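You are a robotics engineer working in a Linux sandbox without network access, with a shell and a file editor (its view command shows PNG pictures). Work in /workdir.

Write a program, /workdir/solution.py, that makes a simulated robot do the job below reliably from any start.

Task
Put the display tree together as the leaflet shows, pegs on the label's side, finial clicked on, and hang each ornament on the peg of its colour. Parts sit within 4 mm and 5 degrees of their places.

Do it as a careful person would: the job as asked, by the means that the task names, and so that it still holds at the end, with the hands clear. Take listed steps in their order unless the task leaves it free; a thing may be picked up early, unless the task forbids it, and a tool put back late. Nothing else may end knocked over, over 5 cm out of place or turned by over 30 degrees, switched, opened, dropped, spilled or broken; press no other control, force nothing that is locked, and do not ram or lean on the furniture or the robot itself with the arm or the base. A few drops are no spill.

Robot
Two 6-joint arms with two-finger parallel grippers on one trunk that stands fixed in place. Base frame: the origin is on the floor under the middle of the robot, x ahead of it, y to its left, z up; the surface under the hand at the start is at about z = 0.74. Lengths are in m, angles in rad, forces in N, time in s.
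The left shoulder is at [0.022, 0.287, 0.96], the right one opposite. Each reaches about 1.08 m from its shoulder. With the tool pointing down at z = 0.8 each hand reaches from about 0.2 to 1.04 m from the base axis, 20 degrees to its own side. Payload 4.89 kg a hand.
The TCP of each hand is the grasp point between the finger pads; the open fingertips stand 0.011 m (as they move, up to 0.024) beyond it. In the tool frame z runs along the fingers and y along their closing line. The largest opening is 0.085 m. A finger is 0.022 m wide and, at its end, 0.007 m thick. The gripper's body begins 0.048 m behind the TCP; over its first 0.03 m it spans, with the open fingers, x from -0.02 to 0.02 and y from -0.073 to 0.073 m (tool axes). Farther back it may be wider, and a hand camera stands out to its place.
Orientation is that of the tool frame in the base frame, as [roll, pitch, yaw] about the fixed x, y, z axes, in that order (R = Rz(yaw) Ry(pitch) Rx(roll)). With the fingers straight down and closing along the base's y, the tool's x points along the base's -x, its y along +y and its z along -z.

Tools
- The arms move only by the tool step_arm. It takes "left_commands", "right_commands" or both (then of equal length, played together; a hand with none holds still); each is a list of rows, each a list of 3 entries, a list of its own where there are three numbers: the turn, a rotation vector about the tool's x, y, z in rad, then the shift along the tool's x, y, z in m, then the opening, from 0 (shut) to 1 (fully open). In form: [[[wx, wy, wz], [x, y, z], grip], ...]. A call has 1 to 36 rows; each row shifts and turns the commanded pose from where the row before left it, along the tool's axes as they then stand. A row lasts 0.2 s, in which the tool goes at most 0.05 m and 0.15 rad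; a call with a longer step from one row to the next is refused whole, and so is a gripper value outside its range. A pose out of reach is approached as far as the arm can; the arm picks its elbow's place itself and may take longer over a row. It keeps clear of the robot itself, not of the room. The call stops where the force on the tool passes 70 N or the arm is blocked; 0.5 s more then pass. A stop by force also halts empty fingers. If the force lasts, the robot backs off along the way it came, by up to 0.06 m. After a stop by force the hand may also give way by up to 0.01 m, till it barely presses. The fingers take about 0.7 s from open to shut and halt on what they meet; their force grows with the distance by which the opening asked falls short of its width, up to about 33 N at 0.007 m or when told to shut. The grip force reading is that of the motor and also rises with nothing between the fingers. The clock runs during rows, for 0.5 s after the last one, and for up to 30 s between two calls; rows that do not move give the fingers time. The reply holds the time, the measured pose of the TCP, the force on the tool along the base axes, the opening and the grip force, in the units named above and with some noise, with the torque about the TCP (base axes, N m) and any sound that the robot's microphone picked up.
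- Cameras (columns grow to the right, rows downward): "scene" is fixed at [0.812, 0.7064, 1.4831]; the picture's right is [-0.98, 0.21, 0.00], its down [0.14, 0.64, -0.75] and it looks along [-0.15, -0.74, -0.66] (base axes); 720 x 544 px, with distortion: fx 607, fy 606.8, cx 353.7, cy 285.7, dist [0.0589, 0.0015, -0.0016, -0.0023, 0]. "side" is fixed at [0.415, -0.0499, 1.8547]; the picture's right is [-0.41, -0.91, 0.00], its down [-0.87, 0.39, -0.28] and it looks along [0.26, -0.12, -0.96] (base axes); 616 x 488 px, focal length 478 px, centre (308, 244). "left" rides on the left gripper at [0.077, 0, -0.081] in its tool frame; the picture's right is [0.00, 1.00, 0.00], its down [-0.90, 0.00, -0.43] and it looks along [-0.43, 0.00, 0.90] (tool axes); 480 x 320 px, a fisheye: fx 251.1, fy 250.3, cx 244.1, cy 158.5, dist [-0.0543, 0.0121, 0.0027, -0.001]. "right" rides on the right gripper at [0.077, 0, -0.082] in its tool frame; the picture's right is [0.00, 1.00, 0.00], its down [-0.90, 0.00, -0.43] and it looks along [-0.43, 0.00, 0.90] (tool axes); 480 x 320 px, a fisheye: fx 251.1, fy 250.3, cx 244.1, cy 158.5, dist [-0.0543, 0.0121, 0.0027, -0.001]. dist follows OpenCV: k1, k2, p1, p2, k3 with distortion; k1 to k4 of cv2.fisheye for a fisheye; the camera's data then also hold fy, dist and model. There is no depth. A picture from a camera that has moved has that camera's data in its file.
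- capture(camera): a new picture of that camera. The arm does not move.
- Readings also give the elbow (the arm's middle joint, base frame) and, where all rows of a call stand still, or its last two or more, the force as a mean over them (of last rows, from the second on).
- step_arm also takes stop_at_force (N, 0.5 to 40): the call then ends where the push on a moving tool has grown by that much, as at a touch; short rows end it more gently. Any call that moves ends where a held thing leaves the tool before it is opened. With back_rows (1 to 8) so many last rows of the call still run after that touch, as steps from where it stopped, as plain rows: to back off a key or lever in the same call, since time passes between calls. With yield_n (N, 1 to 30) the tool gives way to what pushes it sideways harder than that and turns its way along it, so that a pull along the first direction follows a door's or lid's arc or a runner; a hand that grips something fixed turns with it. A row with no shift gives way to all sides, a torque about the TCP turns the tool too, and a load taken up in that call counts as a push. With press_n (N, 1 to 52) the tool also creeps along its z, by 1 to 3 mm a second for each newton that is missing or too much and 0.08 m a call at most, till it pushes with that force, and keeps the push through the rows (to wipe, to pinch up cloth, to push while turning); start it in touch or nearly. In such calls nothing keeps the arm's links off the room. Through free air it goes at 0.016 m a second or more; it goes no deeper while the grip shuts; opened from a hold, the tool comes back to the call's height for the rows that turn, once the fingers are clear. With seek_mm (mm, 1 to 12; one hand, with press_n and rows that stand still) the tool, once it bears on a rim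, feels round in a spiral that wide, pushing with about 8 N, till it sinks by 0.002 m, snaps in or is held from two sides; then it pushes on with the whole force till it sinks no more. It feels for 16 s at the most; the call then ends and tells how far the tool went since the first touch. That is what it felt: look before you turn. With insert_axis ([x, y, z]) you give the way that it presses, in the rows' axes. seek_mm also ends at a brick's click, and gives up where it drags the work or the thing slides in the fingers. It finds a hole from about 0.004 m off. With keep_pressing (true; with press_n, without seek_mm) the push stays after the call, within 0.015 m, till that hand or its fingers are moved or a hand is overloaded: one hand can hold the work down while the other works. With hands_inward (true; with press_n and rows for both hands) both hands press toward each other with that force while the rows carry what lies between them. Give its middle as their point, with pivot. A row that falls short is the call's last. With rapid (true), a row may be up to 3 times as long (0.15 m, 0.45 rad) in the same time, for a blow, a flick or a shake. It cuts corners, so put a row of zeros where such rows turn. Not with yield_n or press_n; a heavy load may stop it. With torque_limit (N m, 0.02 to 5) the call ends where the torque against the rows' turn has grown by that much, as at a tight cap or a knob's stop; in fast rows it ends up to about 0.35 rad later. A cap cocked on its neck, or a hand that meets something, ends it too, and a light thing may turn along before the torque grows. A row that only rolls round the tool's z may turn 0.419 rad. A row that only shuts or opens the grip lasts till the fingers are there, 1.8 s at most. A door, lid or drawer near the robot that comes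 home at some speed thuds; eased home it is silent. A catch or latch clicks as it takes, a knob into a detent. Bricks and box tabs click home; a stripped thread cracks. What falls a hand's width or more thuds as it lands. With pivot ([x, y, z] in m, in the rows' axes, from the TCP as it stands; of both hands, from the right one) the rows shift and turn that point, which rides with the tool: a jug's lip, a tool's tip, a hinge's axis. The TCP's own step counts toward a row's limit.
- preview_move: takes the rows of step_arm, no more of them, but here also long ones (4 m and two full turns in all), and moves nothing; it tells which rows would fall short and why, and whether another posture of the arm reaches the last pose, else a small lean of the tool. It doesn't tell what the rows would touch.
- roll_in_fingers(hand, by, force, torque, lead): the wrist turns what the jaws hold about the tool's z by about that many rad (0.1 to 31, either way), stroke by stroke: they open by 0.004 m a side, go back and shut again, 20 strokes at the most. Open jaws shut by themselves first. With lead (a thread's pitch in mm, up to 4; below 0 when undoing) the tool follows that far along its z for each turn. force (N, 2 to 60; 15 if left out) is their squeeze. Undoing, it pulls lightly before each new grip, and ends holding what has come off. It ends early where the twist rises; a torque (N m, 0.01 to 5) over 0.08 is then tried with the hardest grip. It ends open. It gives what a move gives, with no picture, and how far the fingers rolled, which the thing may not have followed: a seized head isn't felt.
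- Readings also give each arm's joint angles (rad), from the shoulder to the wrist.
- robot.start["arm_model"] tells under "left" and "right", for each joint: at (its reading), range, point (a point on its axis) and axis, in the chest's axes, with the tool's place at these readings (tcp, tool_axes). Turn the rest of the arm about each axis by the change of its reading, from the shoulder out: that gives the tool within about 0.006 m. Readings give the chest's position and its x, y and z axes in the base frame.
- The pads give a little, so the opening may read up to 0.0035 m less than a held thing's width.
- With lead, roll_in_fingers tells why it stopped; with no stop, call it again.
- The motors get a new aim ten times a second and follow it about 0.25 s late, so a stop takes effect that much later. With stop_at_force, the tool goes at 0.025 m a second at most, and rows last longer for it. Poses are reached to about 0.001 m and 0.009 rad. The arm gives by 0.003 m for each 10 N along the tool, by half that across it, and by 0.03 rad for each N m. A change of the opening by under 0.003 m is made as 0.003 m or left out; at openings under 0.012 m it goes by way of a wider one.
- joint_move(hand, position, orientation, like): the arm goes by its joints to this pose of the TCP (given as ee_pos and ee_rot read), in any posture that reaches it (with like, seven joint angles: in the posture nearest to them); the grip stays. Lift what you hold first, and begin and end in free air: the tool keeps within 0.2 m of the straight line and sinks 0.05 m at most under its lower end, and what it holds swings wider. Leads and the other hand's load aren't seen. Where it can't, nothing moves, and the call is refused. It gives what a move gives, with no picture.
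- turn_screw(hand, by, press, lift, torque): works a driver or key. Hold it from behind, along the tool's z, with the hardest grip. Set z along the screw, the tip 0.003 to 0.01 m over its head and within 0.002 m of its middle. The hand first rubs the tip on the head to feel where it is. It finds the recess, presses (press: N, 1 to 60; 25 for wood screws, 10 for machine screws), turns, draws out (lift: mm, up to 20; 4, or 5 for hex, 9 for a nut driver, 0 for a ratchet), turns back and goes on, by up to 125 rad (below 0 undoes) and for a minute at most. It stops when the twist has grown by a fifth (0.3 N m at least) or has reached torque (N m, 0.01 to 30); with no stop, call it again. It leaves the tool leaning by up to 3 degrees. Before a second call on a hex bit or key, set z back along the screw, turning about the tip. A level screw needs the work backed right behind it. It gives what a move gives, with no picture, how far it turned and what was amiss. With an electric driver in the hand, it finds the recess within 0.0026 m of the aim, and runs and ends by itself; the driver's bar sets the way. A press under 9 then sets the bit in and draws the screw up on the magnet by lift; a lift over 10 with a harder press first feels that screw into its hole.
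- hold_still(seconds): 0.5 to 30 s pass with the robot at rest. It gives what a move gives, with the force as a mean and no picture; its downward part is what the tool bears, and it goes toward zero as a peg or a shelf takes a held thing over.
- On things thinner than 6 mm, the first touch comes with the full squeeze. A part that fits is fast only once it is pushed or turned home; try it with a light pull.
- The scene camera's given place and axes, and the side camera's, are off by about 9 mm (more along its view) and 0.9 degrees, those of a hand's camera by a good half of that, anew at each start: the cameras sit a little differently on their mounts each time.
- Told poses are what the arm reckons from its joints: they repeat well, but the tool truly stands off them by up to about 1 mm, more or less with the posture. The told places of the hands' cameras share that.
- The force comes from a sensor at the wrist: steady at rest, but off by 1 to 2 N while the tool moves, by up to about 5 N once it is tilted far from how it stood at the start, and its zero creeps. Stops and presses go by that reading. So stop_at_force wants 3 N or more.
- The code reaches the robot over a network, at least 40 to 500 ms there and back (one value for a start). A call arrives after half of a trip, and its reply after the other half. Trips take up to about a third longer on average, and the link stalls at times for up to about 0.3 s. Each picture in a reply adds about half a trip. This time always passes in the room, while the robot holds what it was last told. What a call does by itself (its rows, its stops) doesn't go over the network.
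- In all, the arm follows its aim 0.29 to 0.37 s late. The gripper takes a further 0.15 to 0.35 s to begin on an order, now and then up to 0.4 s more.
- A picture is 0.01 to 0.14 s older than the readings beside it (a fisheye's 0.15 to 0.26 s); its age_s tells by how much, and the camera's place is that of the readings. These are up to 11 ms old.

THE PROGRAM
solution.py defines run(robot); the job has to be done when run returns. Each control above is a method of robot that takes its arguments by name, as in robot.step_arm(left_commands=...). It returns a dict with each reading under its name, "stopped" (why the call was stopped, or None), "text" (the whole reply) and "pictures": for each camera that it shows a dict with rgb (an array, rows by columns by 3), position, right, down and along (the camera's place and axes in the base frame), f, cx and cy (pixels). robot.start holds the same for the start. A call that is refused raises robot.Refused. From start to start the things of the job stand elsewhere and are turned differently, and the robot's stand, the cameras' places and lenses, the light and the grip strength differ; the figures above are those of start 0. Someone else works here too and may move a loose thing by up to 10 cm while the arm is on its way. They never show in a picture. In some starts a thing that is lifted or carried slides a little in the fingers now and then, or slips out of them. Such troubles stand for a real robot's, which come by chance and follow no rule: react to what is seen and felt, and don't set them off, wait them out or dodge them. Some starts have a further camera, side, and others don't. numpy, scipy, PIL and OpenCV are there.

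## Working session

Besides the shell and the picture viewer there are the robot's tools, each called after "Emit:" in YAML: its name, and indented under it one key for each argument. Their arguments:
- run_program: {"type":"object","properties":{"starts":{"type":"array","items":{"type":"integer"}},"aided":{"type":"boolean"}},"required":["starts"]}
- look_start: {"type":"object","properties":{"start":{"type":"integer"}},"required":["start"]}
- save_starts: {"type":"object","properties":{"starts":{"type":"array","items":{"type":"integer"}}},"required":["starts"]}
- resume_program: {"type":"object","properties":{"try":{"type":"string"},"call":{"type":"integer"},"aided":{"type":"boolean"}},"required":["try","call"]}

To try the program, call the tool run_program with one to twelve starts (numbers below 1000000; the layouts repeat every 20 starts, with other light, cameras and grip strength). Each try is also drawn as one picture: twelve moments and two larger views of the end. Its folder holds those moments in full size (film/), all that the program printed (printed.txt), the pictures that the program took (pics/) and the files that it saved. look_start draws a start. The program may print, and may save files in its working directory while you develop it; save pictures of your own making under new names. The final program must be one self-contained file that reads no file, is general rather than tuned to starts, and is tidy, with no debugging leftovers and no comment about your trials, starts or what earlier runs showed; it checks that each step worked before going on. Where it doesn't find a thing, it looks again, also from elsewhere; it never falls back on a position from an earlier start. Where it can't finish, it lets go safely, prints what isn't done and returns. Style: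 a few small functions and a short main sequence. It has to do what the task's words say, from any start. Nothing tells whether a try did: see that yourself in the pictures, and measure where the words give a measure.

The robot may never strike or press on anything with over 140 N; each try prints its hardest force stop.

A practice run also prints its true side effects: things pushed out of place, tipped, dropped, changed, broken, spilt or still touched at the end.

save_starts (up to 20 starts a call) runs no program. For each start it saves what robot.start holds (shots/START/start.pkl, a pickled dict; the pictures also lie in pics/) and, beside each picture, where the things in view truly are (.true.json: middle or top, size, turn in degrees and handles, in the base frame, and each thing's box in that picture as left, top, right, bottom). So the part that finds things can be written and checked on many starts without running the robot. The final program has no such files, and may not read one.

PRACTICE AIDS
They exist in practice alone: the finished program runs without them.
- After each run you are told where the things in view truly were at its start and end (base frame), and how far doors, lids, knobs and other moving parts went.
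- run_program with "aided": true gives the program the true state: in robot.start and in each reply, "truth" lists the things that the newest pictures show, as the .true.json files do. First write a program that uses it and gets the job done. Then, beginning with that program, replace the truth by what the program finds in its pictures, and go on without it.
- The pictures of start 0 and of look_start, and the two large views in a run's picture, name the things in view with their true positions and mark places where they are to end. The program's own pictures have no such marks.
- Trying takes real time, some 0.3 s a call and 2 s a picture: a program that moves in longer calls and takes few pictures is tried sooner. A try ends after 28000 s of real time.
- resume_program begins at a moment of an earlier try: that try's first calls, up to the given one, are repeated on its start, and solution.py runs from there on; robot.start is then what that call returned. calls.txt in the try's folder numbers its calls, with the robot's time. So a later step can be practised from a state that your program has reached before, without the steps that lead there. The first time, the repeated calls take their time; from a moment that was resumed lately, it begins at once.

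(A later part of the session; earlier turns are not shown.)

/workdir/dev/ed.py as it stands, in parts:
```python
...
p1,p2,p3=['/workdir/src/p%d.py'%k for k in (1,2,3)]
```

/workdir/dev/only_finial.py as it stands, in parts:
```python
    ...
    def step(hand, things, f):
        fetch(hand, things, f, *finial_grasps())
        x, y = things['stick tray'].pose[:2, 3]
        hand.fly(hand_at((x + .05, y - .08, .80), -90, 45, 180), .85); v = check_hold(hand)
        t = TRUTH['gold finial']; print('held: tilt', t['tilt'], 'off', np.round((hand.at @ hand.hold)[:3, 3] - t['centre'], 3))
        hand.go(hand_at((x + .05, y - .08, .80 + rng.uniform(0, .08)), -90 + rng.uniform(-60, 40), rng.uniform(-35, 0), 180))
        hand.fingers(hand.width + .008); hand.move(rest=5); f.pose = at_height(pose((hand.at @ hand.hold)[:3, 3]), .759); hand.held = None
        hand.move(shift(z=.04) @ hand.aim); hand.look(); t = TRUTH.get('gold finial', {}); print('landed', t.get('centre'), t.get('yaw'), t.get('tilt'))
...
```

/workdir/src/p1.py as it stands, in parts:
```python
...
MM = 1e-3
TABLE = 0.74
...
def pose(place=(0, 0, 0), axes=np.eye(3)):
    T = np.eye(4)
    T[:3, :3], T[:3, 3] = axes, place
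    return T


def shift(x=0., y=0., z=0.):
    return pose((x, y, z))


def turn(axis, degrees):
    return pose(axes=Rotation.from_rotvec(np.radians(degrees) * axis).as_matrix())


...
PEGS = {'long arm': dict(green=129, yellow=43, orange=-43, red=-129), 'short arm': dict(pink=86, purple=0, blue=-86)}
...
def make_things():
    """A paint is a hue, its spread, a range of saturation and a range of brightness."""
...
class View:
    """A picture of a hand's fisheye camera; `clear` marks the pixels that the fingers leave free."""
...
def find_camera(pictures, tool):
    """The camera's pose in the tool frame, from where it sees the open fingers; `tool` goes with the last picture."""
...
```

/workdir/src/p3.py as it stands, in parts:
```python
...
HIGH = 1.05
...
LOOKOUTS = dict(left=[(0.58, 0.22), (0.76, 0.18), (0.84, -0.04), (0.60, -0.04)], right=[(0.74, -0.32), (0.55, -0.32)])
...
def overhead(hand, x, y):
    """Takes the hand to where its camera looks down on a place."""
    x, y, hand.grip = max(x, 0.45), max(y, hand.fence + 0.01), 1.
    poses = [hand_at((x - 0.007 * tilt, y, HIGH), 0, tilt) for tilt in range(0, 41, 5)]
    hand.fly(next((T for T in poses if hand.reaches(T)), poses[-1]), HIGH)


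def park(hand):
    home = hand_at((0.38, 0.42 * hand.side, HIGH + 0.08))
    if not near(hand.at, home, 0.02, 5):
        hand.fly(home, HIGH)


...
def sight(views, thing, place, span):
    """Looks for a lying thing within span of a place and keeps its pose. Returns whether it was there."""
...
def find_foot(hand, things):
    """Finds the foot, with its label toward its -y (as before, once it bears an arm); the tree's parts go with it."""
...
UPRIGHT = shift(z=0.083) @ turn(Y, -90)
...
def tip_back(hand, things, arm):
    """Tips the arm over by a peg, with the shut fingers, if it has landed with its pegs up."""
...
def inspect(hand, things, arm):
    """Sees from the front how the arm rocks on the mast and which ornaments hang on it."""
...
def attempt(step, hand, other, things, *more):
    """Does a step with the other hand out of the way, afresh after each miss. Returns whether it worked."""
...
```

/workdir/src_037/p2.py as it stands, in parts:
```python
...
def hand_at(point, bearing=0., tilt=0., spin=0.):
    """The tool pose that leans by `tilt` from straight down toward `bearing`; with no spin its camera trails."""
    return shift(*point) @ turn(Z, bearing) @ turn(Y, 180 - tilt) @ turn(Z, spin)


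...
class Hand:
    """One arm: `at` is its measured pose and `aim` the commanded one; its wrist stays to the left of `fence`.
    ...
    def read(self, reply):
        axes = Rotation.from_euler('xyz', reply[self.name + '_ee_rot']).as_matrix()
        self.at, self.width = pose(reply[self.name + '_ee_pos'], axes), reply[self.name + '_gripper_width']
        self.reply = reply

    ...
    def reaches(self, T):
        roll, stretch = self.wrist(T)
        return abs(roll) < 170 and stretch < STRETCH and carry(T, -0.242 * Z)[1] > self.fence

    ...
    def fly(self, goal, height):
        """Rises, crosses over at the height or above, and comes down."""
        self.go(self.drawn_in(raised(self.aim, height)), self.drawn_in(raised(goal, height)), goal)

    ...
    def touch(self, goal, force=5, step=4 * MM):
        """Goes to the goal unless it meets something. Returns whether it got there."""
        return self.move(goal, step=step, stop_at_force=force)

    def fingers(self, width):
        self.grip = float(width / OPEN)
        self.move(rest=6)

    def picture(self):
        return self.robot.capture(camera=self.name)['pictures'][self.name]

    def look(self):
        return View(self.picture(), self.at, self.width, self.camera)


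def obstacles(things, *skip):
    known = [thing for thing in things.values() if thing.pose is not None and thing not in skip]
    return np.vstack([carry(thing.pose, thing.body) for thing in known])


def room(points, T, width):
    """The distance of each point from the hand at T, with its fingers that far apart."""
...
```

```bash
cd /workdir && sed -n 346,800p src/p3.py
```

```text
def foot_route(things):
    """The foot's poses on its roomiest way to the work place, in steps of 1 cm or 10 degrees."""
    foot, goal, cell = things['foot'].pose, work_place(things), 2 * MM
    points = obstacles(things, things['foot'], things['mast'])
    edge = carry(things['stick tray'].pose, things['stick tray'].body)[:, 0].min() - 0.02
    free = np.ones((700, 700), bool)
    free[:int(edge / cell)] = False
    free[tuple(np.clip((points[points[:, 2] < TABLE + 0.04, :2].T + [[0], [0.7]]) / cell, 0, 699).astype(int))] = False
    grid = np.mgrid[-36:17, -24:21, :36]
    places, headings = foot[:2, 3] @ [1, 1j] + 0.01 * (grid[0] + 1j * grid[1]), heading(foot) + 10 * grid[2]
    rim = np.exp(1j * np.radians(headings))[..., None] * (frame(85, 60, 0, 10)[:, :2] @ [MM, 1j * MM])
    rim = (rim + places[..., None] + 0.7j) / cell
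    gaps = distance_transform_edt(free)[rim.real.astype(int), rim.imag.astype(int)].min(-1) * cell
    outside = 100 * np.maximum(places.real - 0.9, 0) + 1e5 * np.maximum(edge + 0.07 - places.real, 0)
    nodes, edges = np.arange(gaps.size).reshape(gaps.shape), []
    for step in [(1, 0, 0), (0, 1, 0), (1, 1, 0), (1, -1, 0), (0, 0, 1)]:
        ends = np.roll(nodes, step, (0, 1, 2))
        gap = np.minimum(gaps, gaps.flat[ends]) - WOBBLE * step[2]
        cost = norm(np.multiply(step, (1, 1, 4))) * (1 + 30 * np.exp(-gap / 0.005) + outside)
        edges.append(np.array([cost, nodes, ends])[:, np.abs(places - places.flat[ends]) < 0.02])
    cost, a, b = np.hstack(edges)
    costs, before = dijkstra(coo_matrix((cost, (a.astype(int), b.astype(int)))), False, nodes[36, 24, 0], True)
    way = [np.argmin(costs + (800 * np.abs(places - goal[:2, 3] @ [1, 1j]) + 5 * np.abs(wrap(headings))).ravel())]
    while before[way[0]] >= 0:
        way.insert(0, before[way[0]])
    return [shift(places.flat[k].real, places.flat[k].imag, goal[2, 3]) @ turn(Z, headings.flat[k]) for k in way]


def mast_side(hand, route):
    """The mast's pose in the foot with which the hand can follow the route farthest, and that part of the route."""
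    def stretch(socket):
        tools = [T @ socket @ MAST_GRASP for T in route]
        fine = [hand.reaches(T) and -118 < np.degrees(np.arctan2(T[1, 2], T[0, 2])) < 45 for T in tools]
        return socket, route[:(fine + [False]).index(False)]
    socket, part = max((stretch(turn(Z, 90 * k) @ UPRIGHT) for k in range(4)), key=lambda option: len(option[1]))
    need(part, 'the foot is out of reach')
    return socket, part


def wobbled(route):
    """The route with small circles in its turns: the foot turns lightly only while it slides."""
    path, phase = [], 0
    for a, b in zip(route, route[1:]):
        angle = wrap(heading(b) - heading(a))
        if abs(angle) < 1:
            path.append(b)
        for s in np.arange(1, 10) / 9 if abs(angle) >= 1 else ():
            phase += 30
            path.append(pose(WOBBLE * turn(Z, phase)[:3, 0]) @ a @ turn(Z, angle * s))
    return path + route[-1:]


# ---------------------------------------------------------------- the steps

WOBBLE = 0.01
UPRIGHT = shift(z=0.083) @ turn(Y, -90)
ARM_TOPS = {'long arm': 0.016, 'short arm': 0.106}
MAST_GRASP = hand_at((-0.043, 0, 0.017), 180, 45, 180)
ARM_GRASP = hand_at((-0.027, 0, 0.0105), 0, 45, 180)


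def stick_grasps(good, middle):
    """The good grasp, and as spare ones a steeper one and both turned round about the middle."""
    steep = shift(z=1.5 * MM) @ good @ turn(Y, -15) @ turn(Z, 180)
    round_about = shift(middle) @ turn(Z, 180) @ shift(-middle)
    return [(good, 0)], [(round_about @ good, 10), (steep, 11), (round_about @ steep, 11)]


def finial_grasps():
    """Good ones, from any side with the camera on top, and spare ones for when it lies on its side or head."""
    def grasp(bearing, tilt, spin):
        return hand_at((0, 0, 0), bearing, tilt, spin) @ shift(z=-0.016)
    leans = ((40, 0), (87, 0), (87, 180), (130, 0))
    return ([(grasp(bearing, 45, 180), abs(wrap(bearing + 90)) / 60) for bearing in range(-180, 180, 15)],
            [(grasp(bearing, tilt, spin), 5 + tilt / 8) for bearing in range(0, 360, 90) for tilt, spin in leans])


def ornament_grasps(hand, root):
    """Across the disc clear of the ring, or from rim to ring, with the fingertips just clear of what it lies on.

    The good ones have the camera over the ring, lean away from the ring, and let the hand reach the peg at `root`.
    """
    sides = [(aside + back, 0, -6, 5) for back in (0, 180) for aside in range(-40, 41, 10)]
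    sides += [(aside, 9.5, -8.5, -5) for aside in (90, -90)]
    good, spare = [], []
    for (aside, x, z, off_middle), lean in itertools.product(sides, (12, 0, 24, -12, 36, -24, 48)):
        G = hand_at(np.array([x, 0, z + 6 * np.sin(np.radians(abs(lean)))]) * MM, 180 + aside, lean)
        G = G @ shift(np.sign(lean) * off_middle * MM, 0, -fingertip((48 + 2 * x) * MM))
        if abs(aside) <= 30 and 0 <= lean <= 36 and hand.reaches(on_peg(root, 0.03, pitch_for(G)) @ G):
            good.append((G, abs(aside) / 20 + abs(lean - 10) / 16))
        else:
            spare.append((G, 3.5 + abs(lean) / 16 + x / 6))
    return good, spare


def clear_finial(hand, things, finial):
    """Lays the finial in the stick tray if it stands where the foot has to go."""
    if not lies_on(things['stick tray'], finial):
        fetch(hand, things, finial, *finial_grasps())
        lay_aside(hand, things)
        find(hand, finial)


def stand_mast(hand, things, mast):
    foot = things['foot']
    find_foot(hand, things)
    socket = mast_side(hand, [foot.pose])[0]
    fetch(hand, things, mast, *stick_grasps(MAST_GRASP, -0.05))
    hand.fly(shift(z=0.1) @ foot.pose @ socket @ inv(hand.hold), 0.95)
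    view, held = hand.look(), hand.at @ hand.hold
    T, quality = refit([view], Thing('butt', butt_outline), held, (6, 0.5, 0.3, 0.2, 0.2, 0.2))
    need(quality > 0.3 and near(T, held, 3 * MM, 2), 'the mast has slid in the fingers')
    confirm([view], foot, FLAT)
    hand.move(shift(z=0.028) @ foot.pose @ socket @ inv(hand.hold))
    seat(hand, foot.pose @ socket, 10, 8 * MM)
    let_go(hand, 0.08)
    mast.mounted = True


def move_foot(hand, things, foot):
    """Slides and turns the foot to the work place, by the mast."""
    mast = things['mast']
    for _ in range(6):
        find_foot(hand, things)
        route = foot_route(things)
        if all(near(foot.pose, T, 0.025, 15) for T in route) and abs(heading(foot.pose)) < 9:
            return
        socket, route = mast_side(hand, route)
        hand.grip = 0.05 / OPEN
        hand.fly(foot.pose @ socket @ MAST_GRASP @ shift(z=-0.08), HIGH)
        confirm([hand.look()], foot, FLAT)
        need(hand.touch(foot.pose @ socket @ MAST_GRASP), 'something is in the way of the mast')
        hand.fingers(0)
        need(abs(hand.width - mast.width) < 3.5 * MM, 'the fingers missed the mast')
        hold = inv(foot.pose) @ shift(z=2 * MM) @ hand.at
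        hand.move(*[T @ hold for T in [foot.pose] + wobbled(route)], step=8 * MM)
        hand.settle(shift(z=-2 * MM) @ hand.aim)
        foot.pose = at_height(hand.at @ inv(hold), foot.pose[2, 3])
        mast.pose = foot.pose @ socket
        hand.fingers(0.05)
        hand.move(hand.aim @ shift(z=-0.08))
    raise Missed('the foot does not get to its place')


def on_mast(hand, things, height):
    """Sees from two sides how the mast stands. Returns an arm's pose at that height on it, turned like the foot."""
    foot, mast = things['foot'], things['mast']
    hand.grip = 1.
    views = [look_at(hand, carry(foot.pose, 0.18 * Z), 0.17, bearing, 20) for bearing in (0, -90)]
    confirm(views, foot, FLAT)
    leans = [foot.pose @ turn(X, a) @ turn(Y, b) @ UPRIGHT for a, b in itertools.product((-1.5, 0, 1.5), repeat=2)]
    mast.pose, quality = best_of(fit(views, mast, T, (0.5, 1.5, 1.5, 1, 0.7, 0.7)) for T in leans)
    need(quality > 0.3, 'the mast does not stand as it should')
    up = mast.pose[:3, 0]
    along = unit(np.cross(foot.pose[:3, 1], up))
    return pose(carry(mast.pose, height * X), np.column_stack([along, np.cross(up, along), up]))


def swing_round(hand, things):
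    """Turns the held arm level over its tray, the way that the wrist can, till it is nearly in line with the foot."""
    x, y = things['stick tray'].pose[:2, 3]
    headings = np.linspace((heading(hand.at @ hand.hold) + 25) % 360 - 385, -330, 10)
    tools = [hand.drawn_in(shift(x, y + 0.05, 0.88) @ turn(Z, degrees) @ inv(hand.hold)) for degrees in headings]
    bring(hand, things, tools[0] @ hand.hold)
    hand.go(*tools[1:])


def tip_back(hand, things, arm):
    """Tips the arm over by a peg, with the shut fingers, if it has landed with its pegs up."""
    front = things[arm.name + ' front']
    overhead(hand, *arm.pose[:2, 3])
    if sight([hand.look()], front, arm.pose[:2, 3], 0.15):
        beside = carry(front.pose, (min(PEGS[arm.name].values(), key=abs) * MM, 0.022, 0.04))
        start = hand_at(beside, wrap(2 * heading(front.pose) + 180) / 2 - 90 * 0)
        hand.grip = 0.
        hand.fly(start, HIGH)
        hand.touch(pose(-0.05 * front.pose[:3, 1]) @ start)


def mount_arm(hand, things, arm):
    if not arm.mounted:
        if arm.fallen:
            tip_back(hand, things, arm)
        goal = on_mast(hand, things, ARM_TOPS[arm.name])
        over = goal @ shift(z=0.14 - ARM_TOPS[arm.name])
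        fetch(hand, things, arm, *stick_grasps(ARM_GRASP, 0))
        swing_round(hand, things)
        hand.fly(shift(z=0.012) @ over @ inv(hand.hold), 1.015)
        check_hold(hand)
        hand.move(over @ inv(hand.hold))
        seat(hand, goal, 7, 10 * MM)
        let_go(hand)
        arm.pose, arm.mounted = goal, True
    confirm([hand.look()], arm, (3, 3, 2, 2, 3, 3))


def on_peg(root, depth, pitch, drop=0.):
    """An ornament's pose with its ring at that depth on a peg and its face turned up by pitch."""
    return root @ shift(0, -depth, -drop) @ turn(X, 5.2 - pitch) @ pose(axes=np.column_stack([Z, -X, -Y])) @ pose(-RING)


def pitch_for(grasp):
    """How far to turn an ornament's face up for hanging it, so that the hand comes from above."""
    return np.clip(22 + np.degrees(np.arcsin(grasp[0, 2])), 5, 40)


def askew(things, arm):
    return apart(things['foot'].pose, arm.pose)[1]


def inspect(hand, things, arm):
    """Sees from the front how the arm rocks on the mast and which ornaments hang on it."""
    level = pose(arm.pose[:3, 3], things['foot'].pose[:3, :3])
    hand.grip = 1.
    views = [look_at(hand, carry(level, -0.02 * Z), 0.24, heading(level) + 90, tilt) for tilt in (10, 40)]
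    confirm(views, things['foot'], FLAT)
    arm.pose = level
    confirm(views, arm, (2, 2, 1, 1, 3.5, 3))
    for colour, x in PEGS[arm.name].items():
        ornament = things[colour]
        T, score = spot(views[-1], ornament, on_peg(arm.pose @ peg(x), 0.015, 0, 3.5 * MM), 0.012, range(-8, 9, 4))
        if score > (0.12 if ornament.mounted else 0.25):
            ornament.pose, ornament.mounted = T, True
        elif ornament.mounted:
            ornament.pose, ornament.mounted = at_height(T, TABLE + ornament.rest), False


def thread(hand, arm, tool, at_peg):
    """Slides the held ring over a peg and lowers it on to it; `tool` gives the hand's pose for a depth on the peg."""
    for drop in np.array([2, 4, 0, -2]) * MM:
        confirm([check_hold(hand)], arm, (3, 3, 1, 0.2, 1, 1))
        before = tool(0.04, drop)
        hand.settle(before)
        hand.touch(tool(0.015, drop), 3, 2 * MM)
        try:
            confirm([check_hold(hand)], arm, (2, 2, 1, 0.2, 3, 3))
            x, y, z = carry(inv(arm.pose @ at_peg) @ hand.at @ hand.hold, RING) / MM
            need(np.hypot(x, z) < 7 and -24 < y < 0, 'the ring is beside its peg')
            return hand.touch(tool(0.015, drop + 2.5 * MM), 3, 1 * MM)
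        except Missed:
            hand.move(before, before @ shift(z=-0.01), step=0.01)
            confirm([hand.look()], arm, (2, 2, 1, 0.2, 3, 3))
    raise Missed('the ring does not go on its peg')


def hang(hand, things, ornament):
    arm = next(things[name] for name in PEGS if ornament.name in PEGS[name])
    at_peg = peg(PEGS[arm.name][ornament.name])

    def tool(depth, drop=0.):
        return on_peg(arm.pose @ at_peg, depth, pitch, drop) @ inv(hand.hold)

    if ornament.fallen:
        inspect(hand, things, arm)
    if not ornament.mounted:
        fetch(hand, things, ornament, *ornament_grasps(hand, arm.pose @ at_peg))
        pitch = pitch_for(inv(hand.hold))
        stage = np.array([arm.pose[0, 3], arm.pose[1, 3] - 0.19, 0.84])
        hand.go(at_height(hand.aim, 0.84), hand.rolled(stage, hand.aim[:3, 2], hand.wrist(hand.aim)[0]),
                hand.rolled(stage, 0.3 * Y - Z, hand.wrist(tool(0.05))[0]), tool(0.05))
        thread(hand, arm, tool, at_peg)
        let_go(hand, 0.08)
        ornament.mounted = True
    inspect(hand, things, arm)
    need(ornament.mounted, 'the %s ornament does not hang' % ornament.name)


def square_arm(hand, things, arm):
    """Sets the arm level and in line with the foot if it has swung within its play; the grasp lies between two pegs."""
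    grasp = shift(min(PEGS[arm.name].values()) * MM + 0.06) @ ARM_GRASP
    if askew(things, arm) < 2.5:
        return
    hand.grip = (arm.width + GAPE) / OPEN
    hand.fly(shift(z=0.03) @ arm.pose @ grasp, HIGH)
    confirm([hand.look()], arm, (3, 3, 2, 1, 2, 2))
    need(hand.touch(arm.pose @ grasp), 'something is in the way of the %s' % arm.name)
    hand.fingers(0)
    hand.touch(pose(arm.pose[:3, 3], things['foot'].pose[:3, :3]) @ inv(arm.pose) @ hand.aim, 8, 1 * MM)
    hand.fingers(arm.width + GAPE)
    hand.move(shift(z=0.03) @ hand.aim)
    confirm([hand.look()], arm, (2, 2, 1, 1, 3, 3))
    need(askew(things, arm) < 2.5, 'the %s is askew' % arm.name)


def set_finial(hand, things, finial):
    """Sets the finial loosely on the mast's tip."""
    arm = things['short arm']
    fetch(hand, things, finial, *finial_grasps())
    upright = pose(axes=(hand_at((0, 0, 0), -90, 45, 180) @ hand.hold)[:3, :3])

    def over_tip(height, beside=0.):
        return shift(0, beside, height) @ pose(arm.pose[:3, 3] + 0.0214 * Z) @ upright

    hand.fly(over_tip(0.021, 0.04) @ inv(hand.hold), 1.02)
    confirm([check_hold(hand)], arm, (3, 3, 1, 1, 1, 2))
    hand.move(over_tip(0.016) @ inv(hand.hold), step=0.02)
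    seat(hand, over_tip(0), 4, 4 * MM)
    let_go(hand)


def click_finial(hand, things, finial):
    """Presses the finial down with the end of one shut finger, as upright as the hand reaches, till it clicks."""
    tip = things['short arm'].pose[:3, 3]
    if finial.pose[2, 3] < tip[2]:
        set_finial(hand, things, finial)
    leans = [hand_at((0, 0, 0), -40, tilt)[:3, 2] for tilt in range(0, 21, 4)]
    poses = [hand.rolled(tip + 0.03 * Z - 0.039 * z, z, 105) @ shift(y=3 * MM) for z in leans]
    above = next(filter(hand.reaches, poses), poses[-1])
    hand.grip = 0.
    hand.fly(above, above[2, 3] + 0.015)
    for force in (18, 30):
        if not finial.mounted:
            hand.touch(shift(z=-0.035) @ above, force, 1 * MM)
            finial.mounted = 'snap' in hand.reply['text'] and 'pop' not in hand.reply['text']
    if hand.at[2, 3] < above[2, 3] - 0.022:
        finial.pose = at_height(finial.pose, TABLE + finial.rest)
    hand.move(above @ shift(z=-0.02))
    need(finial.mounted, 'the finial does not click')


def look_over(hand, things, arm):
    """Looks at the arm once more and hangs up what it lacks."""
    inspect(hand, things, arm)
    for colour in PEGS[arm.name]:
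        if not things[colour].mounted:
            hang(hand, things, things[colour])


def plumb_mast(hand, things, arm):
    """Eases the mast upright with the side of the shut fingers if the ornaments have drawn it over within its play."""
    def lean():
        return -carry(inv(things['foot'].pose), arm.pose[:3, 3])[1]

    if lean() > 3 * MM:
        beside = things['foot'].pose @ hand_at((0, -0.036, 0.225), 90)
        hand.grip = 0.
        hand.fly(beside, HIGH)
        hand.touch(beside @ shift(-0.012), 3, 1 * MM)
        hand.move(beside, step=1 * MM)
        inspect(hand, things, arm)
    need(lean() < 4 * MM, 'the mast leans')


def attempt(step, hand, other, things, *more):
    """Does a step with the other hand out of the way, afresh after each miss. Returns whether it worked."""
    for tries in range(6):
        try:
            park(other)
            if tries == 3 and things['mast'].mounted:
                with suppress(Missed):
                    find_foot(hand, things)
            step(hand, things, *more)
            return True
        except (Missed, hand.robot.Refused) as miss:
            print('Trying again:', miss)
            try:
                recover(hand, things)
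            except (Missed, hand.robot.Refused):
                hand.held = None
                hand.fingers(OPEN)
    return False


def run(robot):
    left, right, things = Hand(robot, 'left'), Hand(robot, 'right'), make_things()
    steps = [(survey, right), (survey, left), (clear_finial, left, 'finial')]
    steps += [(stand_mast, left, 'mast'), (move_foot, left, 'foot')]
    for arm, colours in PEGS.items():
        steps += [(mount_arm, left, arm)] + [(hang, right, colour) for colour in colours] + [(square_arm, left, arm)]
    steps += [(click_finial, left, 'finial')]
    steps += [(look_over, right, arm) for arm in PEGS] + [(plumb_mast, right, 'short arm')]
    for step, hand, *names in steps:
        worked = attempt(step, hand, left if hand is right else right, things, *map(things.get, names))
        if not worked and step in (survey, stand_mast, move_foot, mount_arm):
            break
    with suppress(Missed):
        park(left)
        park(right)
    missing = [name for name in (*STICKS, *HUES, 'finial') if not things[name].mounted]
    print('Not on the tree: ' + ', '.join(missing) if missing else 'The tree is done.')
```

```bash
cd /workdir && cat dev/hooks.py; cat build.sh; cat dev/only_finial.py; ls runs | tail -30
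```

```text
import pickle, time
LOG = open('log.txt', 'w')
TRUTH, COUNT = {}, [0]
def log(*a): print(*a, file=LOG, flush=True)
def fmt(T): return "[%.1f %.1f %.1f|%.1f %.1f %.1f]" % (*T[:3, 3]*1e3, *Rotation.from_matrix(T[:3, :3]).as_euler('ZYX', degrees=True))
def rel(A, B):
    v = untwist(inv(A)@B); return "(%.1f %.1f %.1f|%.1f %.1f %.1f)" % (*v[:3]*1e3, *np.degrees(v[3:]))
def true(name):
    key = {'foot': 'tree foot', 'mast': 'stepped mast', 'long arm': 'long peg arm', 'short arm': 'short peg arm', 'finial': 'gold finial'}.get(name, name if 'tray' in name or name == 'leaflet' else name+' ornament')
    t = TRUTH.get(key)
    return '' if t is None else 'TRUE %s yaw %s tilt %s z %s' % (t['centre'], t.get('yaw'), t.get('tilt'), t.get('foot_top_z'))
_move, _look, _fit, _spot, _step = Hand.move, Hand.look, fit, spot, [0]
def move(self, *goals, **kw):
    ok = _move(self, *goals, **kw); r = self.reply
    extra = [l[:260] for l in r['text'].split('\n') if not l.startswith(('left_', 'right_', 'chest', 'time', 'truth', 'stops so far')) and 'joints allow' not in l]
    log('%5.0f %s' % (r['time'], self.name[0]), fmt(self.at), 'off', rel(goals[-1], self.at) if goals else '', 'F', r[self.name+'_wrist_force'], 'w %.1f' % (self.width*1e3), 'roll %.0f' % np.degrees(r[self.name+'_joint angles'][-1]), *extra)
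    return ok
def picture(self):
    r = self.robot.capture(camera=self.name); TRUTH.clear(); TRUTH.update({t['name']: t for t in r.get('truth', [])})
    COUNT[0] += 1; p = dict(r['pictures'][self.name]); p['n'] = COUNT[0]
    pickle.dump(dict(picture=p, tool=self.at, width=self.width, camera=self.camera, truth=dict(TRUTH), hand=self.name), open('v%03d.pkl' % COUNT[0], 'wb'))
    return p
FITS, QUIET, _refit = [], [], refit
def refit(views, thing, T, doubt):
    QUIET.append(1); P, q = _refit(views, thing, T, doubt); QUIET.pop()
    return noted(views, thing, T, doubt, P, q)
def fit(views, thing, T, doubt, *x): return noted(views, thing, T, doubt, *_fit(views, thing, T, doubt, *x))
def noted(views, thing, T, doubt, P, q):
    if thing.name != 'fingers' and not QUIET:
        n = views[-1].lens['n']; FITS.append((n, thing.name, T, P, q, doubt)); pickle.dump(FITS, open('fits.pkl', 'wb'))
        log('      fit v%d' % n, thing.name, fmt(P), 'moved', rel(T, P), 'q %.2f' % q, true(thing.name) if n == COUNT[0] else '')
    return P, q
def spot(view, thing, T, *a, **k):
    P, s = _spot(view, thing, T, *a, **k)
    if s > 0.1 or abs(T[2, 2]) < .5: log(('      spot v%d' if T[2, 2] > .5 else '      hung v%d') % view.lens['n'], thing.name, fmt(P), 's %.2f' % s)
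    return P, s
Hand.move, Hand.picture = move, picture
_attempt, _need = attempt, need
def attempt(step, hand, other, things, *more):
    log('==', step.__name__, *[t.name for t in more]); ok = _attempt(step, hand, other, things, *more)
    pickle.dump({k: t.pose for k, t in things.items()}, open('poses_%s.pkl' % step.__name__, 'wb')); return ok
def need(condition, complaint):
    if not condition: log('!!', complaint)
    _need(condition, complaint)
_tumbled = tumbled
def tumbled(views, thing, T, q):
    QUIET.append(1); P = _tumbled(views, thing, T, q); QUIET.pop()
    if P is not None: log('      TUMBLED', thing.name, fmt(P), np.round(P[:3, 2], 2), true(thing.name))
    return P
_label = label_shows
def label_shows(view, T):
    m, e = (np.median(sample(view.rgb, view.pixels(carry(T, slab(*box, 2) * MM))[None])) for box in (((-45, -60, -20), (45, -60, -10)), ((62, -60, -20), (72, -60, -10))))
    log('      label ratio %.2f' % (m/e), fmt(T), true('foot')); return _label(view, T)
_search = search
def search(views, thing, poses, doubt):
    QUIET.append(1); P, q = _search(views, thing, poses, doubt); QUIET.pop()
    return noted(views, thing, poses[0], doubt, P, q)
_run = run
def run(robot):
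    _run(robot)
    t = {}
    for cam in ('right', 'scene'):
        t.update({k['name']: k for k in robot.capture(camera=cam).get('truth', [])})
    pickle.dump(t, open('end.pkl', 'wb'))
#!/bin/bash
cd /workdir; cat "$@" > solution.py; python3 -c "import ast;ast.parse(open('/workdir/solution.py').read())" && wc -l solution.py


_click, DONE = click_finial, [0]
def click_finial(hand, things, f):
    rng = np.random.default_rng(int(hand.robot.start['pictures']['left']['rgb'].sum()) + DONE[0])
    def step(hand, things, f):
        fetch(hand, things, f, *finial_grasps())
        x, y = things['stick tray'].pose[:2, 3]
        hand.fly(hand_at((x + .05, y - .08, .80), -90, 45, 180), .85); v = check_hold(hand)
        t = TRUTH['gold finial']; print('held: tilt', t['tilt'], 'off', np.round((hand.at @ hand.hold)[:3, 3] - t['centre'], 3))
        hand.go(hand_at((x + .05, y - .08, .80 + rng.uniform(0, .08)), -90 + rng.uniform(-60, 40), rng.uniform(-35, 0), 180))
        hand.fingers(hand.width + .008); hand.move(rest=5); f.pose = at_height(pose((hand.at @ hand.hold)[:3, 3]), .759); hand.held = None
        hand.move(shift(z=.04) @ hand.aim); hand.look(); t = TRUTH.get('gold finial', {}); print('landed', t.get('centre'), t.get('yaw'), t.get('tilt'))
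    while DONE[0] < 4:
        DONE[0] += 1
        if not attempt(step, hand, hand.other, things, f): DONE[0] = 9
    _click(hand, things, f)
_attempt2 = attempt
def attempt(step, hand, other, things, *more):
    hand.other = other
    return _attempt2(step, hand, other, things, *more)
034_start111
034_start114
035_start104
035_start105
035_start109
035_start112
036_start116
036_start117
036_start118
036_start119
036_start120
036_start121
036_start122
036_start123
036_start124
036_start125
036_start126
036_start127
037_start128
037_start129
037_start130
037_start131
037_start132
037_start133
037_start134
037_start135
037_start138
037_start141
037_start144
037_start145
```

```bash
cd /workdir && python3 - <<'E'
exec(open('dev/ed.py').read())
a=open('src/p3.py').read()
i=a.index('def tip_back'); j=a.index('def mount_arm')
new='''def tip_back(hand, things, arm):
    """Tips an arm that has landed with its pegs up on to its underside, pushing a middle peg with the shut fingers."""
    front, points = things[arm.name + ' front'], obstacles(things, arm)
    overhead(hand, *arm.pose[:2, 3])
    if sight([hand.look()], front, arm.pose[:2, 3], 0.15):
        x = min(PEGS[arm.name].values(), key=abs) * MM
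        pushes = [[front.pose @ hand_at((x, y, 0.04), bearing) for y in (0.022, -0.028)] for bearing in (0, 180)]
        start, end = max(pushes, key=lambda push: min(room(points, T, 0).min() - (not hand.reaches(T)) for T in push))
        hand.grip = 0.
        hand.fly(start, HIGH)
        hand.touch(end)


'''
open('src/p3.py','w').write(a[:i]+new+a[j:])
E
awk 'length>120{print FILENAME": "FNR}' src/*.py
sed -n 315,335p runs/037_start144/calls.txt | cut -c1-220; cat runs/037_start144/printed.txt; ls runs/037_start144 runs/037_start144/pics | head -30; cat dev/lean.py
```

```text
315 805.9 s step_arm
316 806.0 s capture
317 808.8 s step_arm
318 808.9 s capture
319 811.5 s step_arm
320 811.6 s capture
321 814.4 s step_arm
322 814.5 s capture
323 816.3 s step_arm
324 818.3 s step_arm
325 821.1 s step_arm
326 821.2 s capture
327 826.5 s step_arm
328 826.6 s capture
329 831.8 s step_arm
330 831.8 s capture
331 839.0 s step_arm
332 839.1 s capture
333 841.5 s step_arm
334 843.8 s step_arm
335 845.4 s step_arm
Trying again: stopped in row 5 (left hand): the held thing left the tool; the commanded pose is now the measured one
Trying again: the green is no longer there
Trying again: stopped in row 5 (left hand): the held thing left the tool; the commanded pose is now the measured one
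Trying again: stopped in row 6 (left hand): the held thing left the tool; the commanded pose is now the measured one
Trying again: the short arm is no longer there
Trying again: the short arm is no longer there
Trying again: the short arm is not to be seen
Trying again: the short arm is no longer there
Not on the tree: short arm, pink, purple, blue, finial
runs/037_start144:
calls.txt
film
film.png
pics
printed.txt
solution.py

runs/037_start144/pics:
000_left.json
000_left.png
000_right.json
000_right.png
000_scene.json
000_scene.png
000_side.json
000_side.png
004_right.json
004_right.png
006_right.json
006_right.png
010_left.json
010_left.png
013_left.json
013_left.png
015_left.json
015_left.png
018_left.json
018_left.png
021_left.json


_look_over = look_over
def look_over(hand, things, arm):
    if arm.name == 'short arm':
        beside = things['foot'].pose @ hand_at((0, 0.036, 0.225), 90)
        hand.grip = 0.; hand.fly(beside, HIGH); hand.touch(beside @ shift(0.016), 3, 1 * MM); hand.move(beside, step=1 * MM)
    _look_over(hand, things, arm)
    if arm.name == 'short arm': print('leaning', np.round((np.array(TRUTH['short peg arm']['centre']) - TRUTH['tree foot']['centre']) * 1e3), np.round(carry(inv(things['foot'].pose), arm.pose[:3, 3]) * 1e3, 1))
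```

```bash
cd /workdir && cat > dev/resume_tip.py <<'E'


def run(robot):
    left, right, things = Hand(robot, 'left'), Hand(robot, 'right'), make_things()
    def cam(hand):
        shots = []
        for place in LOOKOUTS[hand.name][:2]:
            overhead(hand, *place); shots.append((hand.picture(), hand.at))
        hand.camera = find_camera([p for p, _ in shots], hand.at)
        return [View(*s, hand.width, hand.camera) for s in shots]
    views = cam(left)
    for n, likely, span in (('stick tray', (.68, .18), .12), ('finial', (.7, .1), .3)):
        print(n, sight(views, things[n], likely, span), things[n].pose[:3, 3])
    things['foot'].pose = shift(.772, -.085, .77) @ turn(Z, -1); things['long arm'].mounted = True
    things['long arm'].pose = things['foot'].pose @ shift(z=.099)
    things['mast'].pose = things['foot'].pose @ UPRIGHT; things['mast'].mounted = True
    find_foot(left, things); park(left)
    views = cam(right)
    for n in ('pink', 'purple', 'blue', 'ornament tray'):
        print(n, sight(views, things[n], (.68, -.35), .28), things[n].pose[:3, 3])
    x, y = things['ornament tray'].pose[:2, 3]; right.fence = y - .07
    print(sight(views, things['leaflet'], (x + .33, y), .12))
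    for c in PEGS['long arm']: things[c].mounted = True
    inspect(right, things, things['long arm'])
    arm = things['short arm']; arm.pose = shift(.729, .214, TABLE + arm.rest) @ turn(Z, -87); arm.fallen = True
    steps = [(mount_arm, left, 'short arm')] + [(hang, right, c) for c in PEGS['short arm']] + [(square_arm, left, 'short arm'), (click_finial, left, 'finial')]
    for step, hand, *names in steps:
        print(step.__name__, attempt(step, hand, left if hand is right else right, things, *map(things.get, names)))
    park(left); park(right)
E
./build.sh src/p1.py src/p2.py src/p3.py dev/hooks.py dev/resume_tip.py
```

```text
1410 solution.py
```

Emit:
resume_program:
  try: "037_start144"
  call: 324
  aided: true

```text
start 144: the program ran to its end; ended at 1237 s after 169 calls; force stops 0; side effects: none; picture: runs/038_start144/film.png
truly, at the start (base frame, m): tree foot middle [0.868, -0.104, 0.755], turned -91.0 degrees; stepped mast middle [0.804, 0.197, 0.755], turned -89.0 degrees; red ornament middle [0.653, -0.443, 0.749], turned -87.0 degrees; orange ornament middle [0.756, -0.512, 0.749], turned 178.0 degrees; yellow ornament middle [0.649, -0.362, 0.749], turned -83.0 degrees; green ornament middle [0.736, -0.287, 0.749], turned 40.0 degrees; long peg arm middle [0.721, 0.167, 0.753], turned -89.0 degrees; blue ornament middle [0.645, -0.283, 0.749], turned -88.0 degrees; purple ornament middle [0.657, -0.522, 0.749], turned -83.0 degrees; pink ornament middle [0.844, -0.471, 0.748], turned 120.0 degrees; short peg arm middle [0.647, 0.167, 0.753], turned -89.0 degrees; gold finial middle [0.758, -0.044, 0.756], turned 166.0 degrees; ornament tray middle [0.703, -0.4, 0.744], turned -87.0 degrees; stick tray middle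 [0.724, 0.168, 0.744], turned -89.0 degrees; yellow fabric paint middle [0.71, 0.4, 0.779], turned -60.0 degrees
truly, at the end (base frame, m): tree foot middle [0.772, -0.085, 0.755], turned -1.0 degrees; stepped mast middle [0.772, -0.085, 0.86], turned 178.0 degrees; red ornament middle [0.642, -0.112, 0.834], turned 8.0 degrees; orange ornament middle [0.728, -0.111, 0.833], turned -1.0 degrees; yellow ornament middle [0.814, -0.114, 0.833], turned 0.0 degrees; green ornament middle [0.9, -0.116, 0.833], turned -1.0 degrees; long peg arm middle [0.771, -0.101, 0.861], turned -2.0 degrees; blue ornament middle [0.685, -0.11, 0.923], turned 5.0 degrees; purple ornament middle [0.771, -0.113, 0.923], turned 2.0 degrees; pink ornament middle [0.857, -0.114, 0.923], turned 0.0 degrees; short peg arm middle [0.771, -0.101, 0.951], turned -2.0 degrees; gold finial middle [0.772, -0.086, 0.975], turned 167.0 degrees
stick tray True [0.7229617  0.16532202 0.74760614]
finial True [0.8049375  0.04345289 0.75860479]
pink True [ 0.8493005  -0.46624817  0.75163662]
purple True [ 0.64502545 -0.52434147  0.75187686]
blue True [ 0.63540649 -0.28310596  0.75208213]
ornament tray True [ 0.70079189 -0.39471956  0.74561889]
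True
mount_arm True
hang True
hang True
hang True
square_arm True
click_finial True
```

View /workdir/runs/038_start144/film.png

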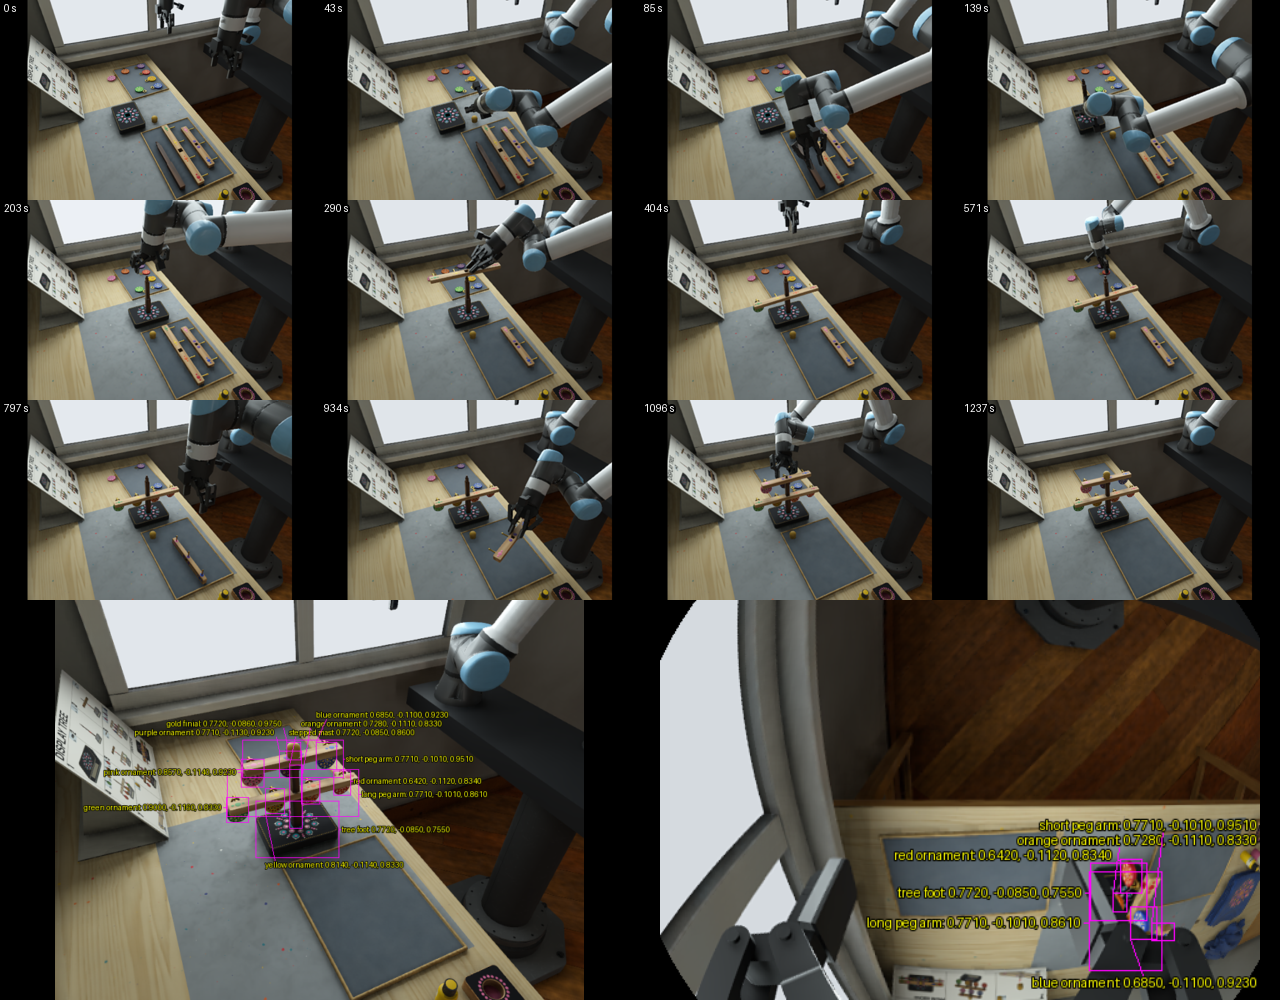

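```bash
cd /workdir && grep -n -A22 '== mount_arm' runs/038_start144/log.txt | cut -c1-230
```

```text
47:== mount_arm short arm
48-  866 r [379.9 -420.2 1129.7|-180.0 -0.1 -179.9] off (0.1 -0.2 0.3|0.1 0.1 -0.0) F [-0.7, -0.5, 0.0] w 85.3 roll -25
49-  870 l [729.3 215.0 1049.8|-180.0 0.0 180.0] off (-0.3 1.0 0.2|-0.0 0.0 -0.0) F [-0.2, 0.5, -0.7] w 85.3 roll 6
50-      spot v9 short arm front [726.5 214.0 773.0|-87.0 0.0 0.0] s 0.39
51-      fit v9 short arm front [728.2 213.5 772.7|-86.6 0.0 0.0] moved (0.6 1.7 -0.3|0.0 0.0 0.4) q 0.88 
52-  876 l [750.4 215.5 812.5|93.7 0.0 -179.8] off (0.7 0.3 0.2|0.2 -0.0 -0.3) F [0.2, 0.3, 0.3] w 0.0 roll -81
53-  880 l [701.5 212.8 812.8|93.7 0.0 -179.9] off (0.9 1.3 -0.1|0.1 -0.0 -0.3) F [0.5, -0.2, -0.2] w 0.0 roll -80
54-  887 l [744.9 -81.4 1024.1|-179.8 19.9 179.8] off (-2.6 1.3 0.8|-0.3 0.1 -0.2) F [0.3, -1.2, -0.1] w 84.8 roll 29
55-  888 l [742.0 -82.4 1024.0|-179.6 20.1 -179.5] off (0.2 0.3 -0.1|0.3 -0.1 -0.4) F [0.0, -0.7, -0.1] w 84.8 roll 29
56-  894 l [775.1 -55.8 1023.9|90.0 20.1 179.8] off (-0.2 -0.1 0.1|-0.2 -0.1 -0.0) F [-0.1, 0.1, 0.5] w 84.8 roll -69
57-      fit v11 foot [771.2 -85.6 769.7|-1.5 0.1 -0.1] moved (-0.9 0.2 -0.2|-0.0 0.0 0.3) q 0.60 TRUE [0.772, -0.085, 0.755] yaw -1.0 tilt 0 z [0.74, 0.77]
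58-      fit v11 mast [770.8 -83.4 852.7|115.4 -88.4 -116.9] moved (-0.0 -0.1 -1.6|0.0 0.7 -0.2) q 0.21 TRUE [0.772, -0.085, 0.86] yaw 178.0 tilt 0 z [0.748, 0.971]
59-      fit v11 mast [771.3 -83.9 852.9|85.5 -88.8 -86.9] moved (0.2 -0.6 0.1|0.2 0.0 -0.4) q 0.33 TRUE [0.772, -0.085, 0.86] yaw 178.0 tilt 0 z [0.748, 0.971]
60-      fit v11 mast [772.2 -83.9 852.6|34.4 -87.8 -35.8] moved (-0.2 -0.6 1.3|0.2 0.2 -0.3) q 0.19 TRUE [0.772, -0.085, 0.86] yaw 178.0 tilt 0 z [0.748, 0.971]
61-      fit v11 mast [770.8 -85.5 852.8|168.6 -89.3 -170.0] moved (0.0 -0.0 -1.7|0.1 0.8 0.0) q 0.29 TRUE [0.772, -0.085, 0.86] yaw 178.0 tilt 0 z [0.748, 0.971]
62-      fit v11 mast [771.2 -85.8 852.9|-33.7 -89.8 32.1] moved (0.2 -0.3 0.1|-0.1 0.1 -0.2) q 0.46 TRUE [0.772, -0.085, 0.86] yaw 178.0 tilt 0 z [0.748, 0.971]
63-      fit v11 mast [772.3 -85.6 852.8|3.2 -88.2 -4.5] moved (0.0 -0.1 1.2|0.2 0.3 0.0) q 0.31 TRUE [0.772, -0.085, 0.86] yaw 178.0 tilt 0 z [0.748, 0.971]
64-      fit v11 mast [771.1 -88.3 852.6|-117.7 -88.3 116.0] moved (-0.1 -0.7 -2.1|-0.1 0.7 -0.1) q 0.22 TRUE [0.772, -0.085, 0.86] yaw 178.0 tilt 0 z [0.748, 0.971]
65-      fit v11 mast [771.3 -87.7 852.8|-83.9 -88.7 82.4] moved (0.0 -0.0 -0.0|0.0 0.1 0.2) q 0.37 TRUE [0.772, -0.085, 0.86] yaw 178.0 tilt 0 z [0.748, 0.971]
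66-      fit v11 mast [772.5 -87.8 852.8|-36.6 -87.8 35.2] moved (0.1 -0.2 1.0|0.1 0.3 0.1) q 0.26 TRUE [0.772, -0.085, 0.86] yaw 178.0 tilt 0 z [0.748, 0.971]
67-  899 l [729.3 213.5 1048.6|179.7 0.2 -179.7] off (-0.3 -0.5 1.4|0.3 -0.2 0.3) F [0.4, -0.2, 0.0] w 84.8 roll 6
68-      spot v12 short arm [714.0 211.5 761.0|-87.0 0.0 0.0] s 0.44
69-      fit v12 short arm [712.5 211.6 759.9|-86.5 0.0 0.1] moved (-0.2 -1.5 -1.1|0.1 0.0 0.5) q 0.88 TRUE [0.697, 0.212, 0.753] yaw -87.0 tilt 0 z [0.745, 0.761]
```

```bash
cd /workdir && cp -r src src_038 && ./build.sh src/p1.py src/p2.py src/p3.py dev/hooks.py; cat dev/verdict.py
```

```text
1381 solution.py
import glob,pickle,sys,re
import numpy as np
W=lambda a:(a+180)%360-180
for d in sorted(sum((glob.glob('runs/%s*_start*'%p) for p in sys.argv[1:]),[])):
    try: t=pickle.load(open(d+'/end.pkl','rb')); s=open(d+'/log.txt').read()
    except Exception as e: print(d,'no data'); continue
    try:
        f=t['tree foot']; a=np.radians(f['yaw']); R=np.array([[np.cos(a),np.sin(a),0],[-np.sin(a),np.cos(a),0],[0,0,1]])
        rel=lambda n:R@(np.array(t[n]['centre'])-[*f['centre'][:2],0])*1e3
        out=[];ok=True
        for n,p in (('stepped mast',(0,0,860)),('long peg arm',(0,-15.5,861)),('short peg arm',(0,-15.5,951)),('gold finial',(0,0,975))):
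            e=np.linalg.norm(rel(n)-p); yaw=W(t[n]['yaw']-f['yaw']) if 'arm' in n else 0; tilt=t[n]['tilt']-(90 if 'mast' in n and t[n]['tilt']>45 else 0)
            out.append('%s %.1fmm y%d t%d'%(n.split()[-1 if 'arm' not in n else 0],e,yaw,tilt)); ok&=e<4 and np.hypot(yaw,tilt)<5
        ok&=t['gold finial']['foot_top_z'][0]<0.9595 and 'snap' in s and 'pop' not in s
        ys=[]
        for c,x,z in (('green',129,834),('yellow',43,834),('orange',-43,834),('red',-129,834),('pink',86,923),('purple',0,923),('blue',-86,923)):
            r=rel(c+' ornament'); ok&=abs(r[0]-x)<8 and abs(r[2]-z)<3 and -40<r[1]<-17; ys.append(int(-r[1]))
        print(d[5:],'OK ' if ok else 'BAD',' | '.join(out),ys,'thuds',s.count('thud'),'slips',s.count('left the tool'))
    except KeyError as e: print(d,'missing',e)
```

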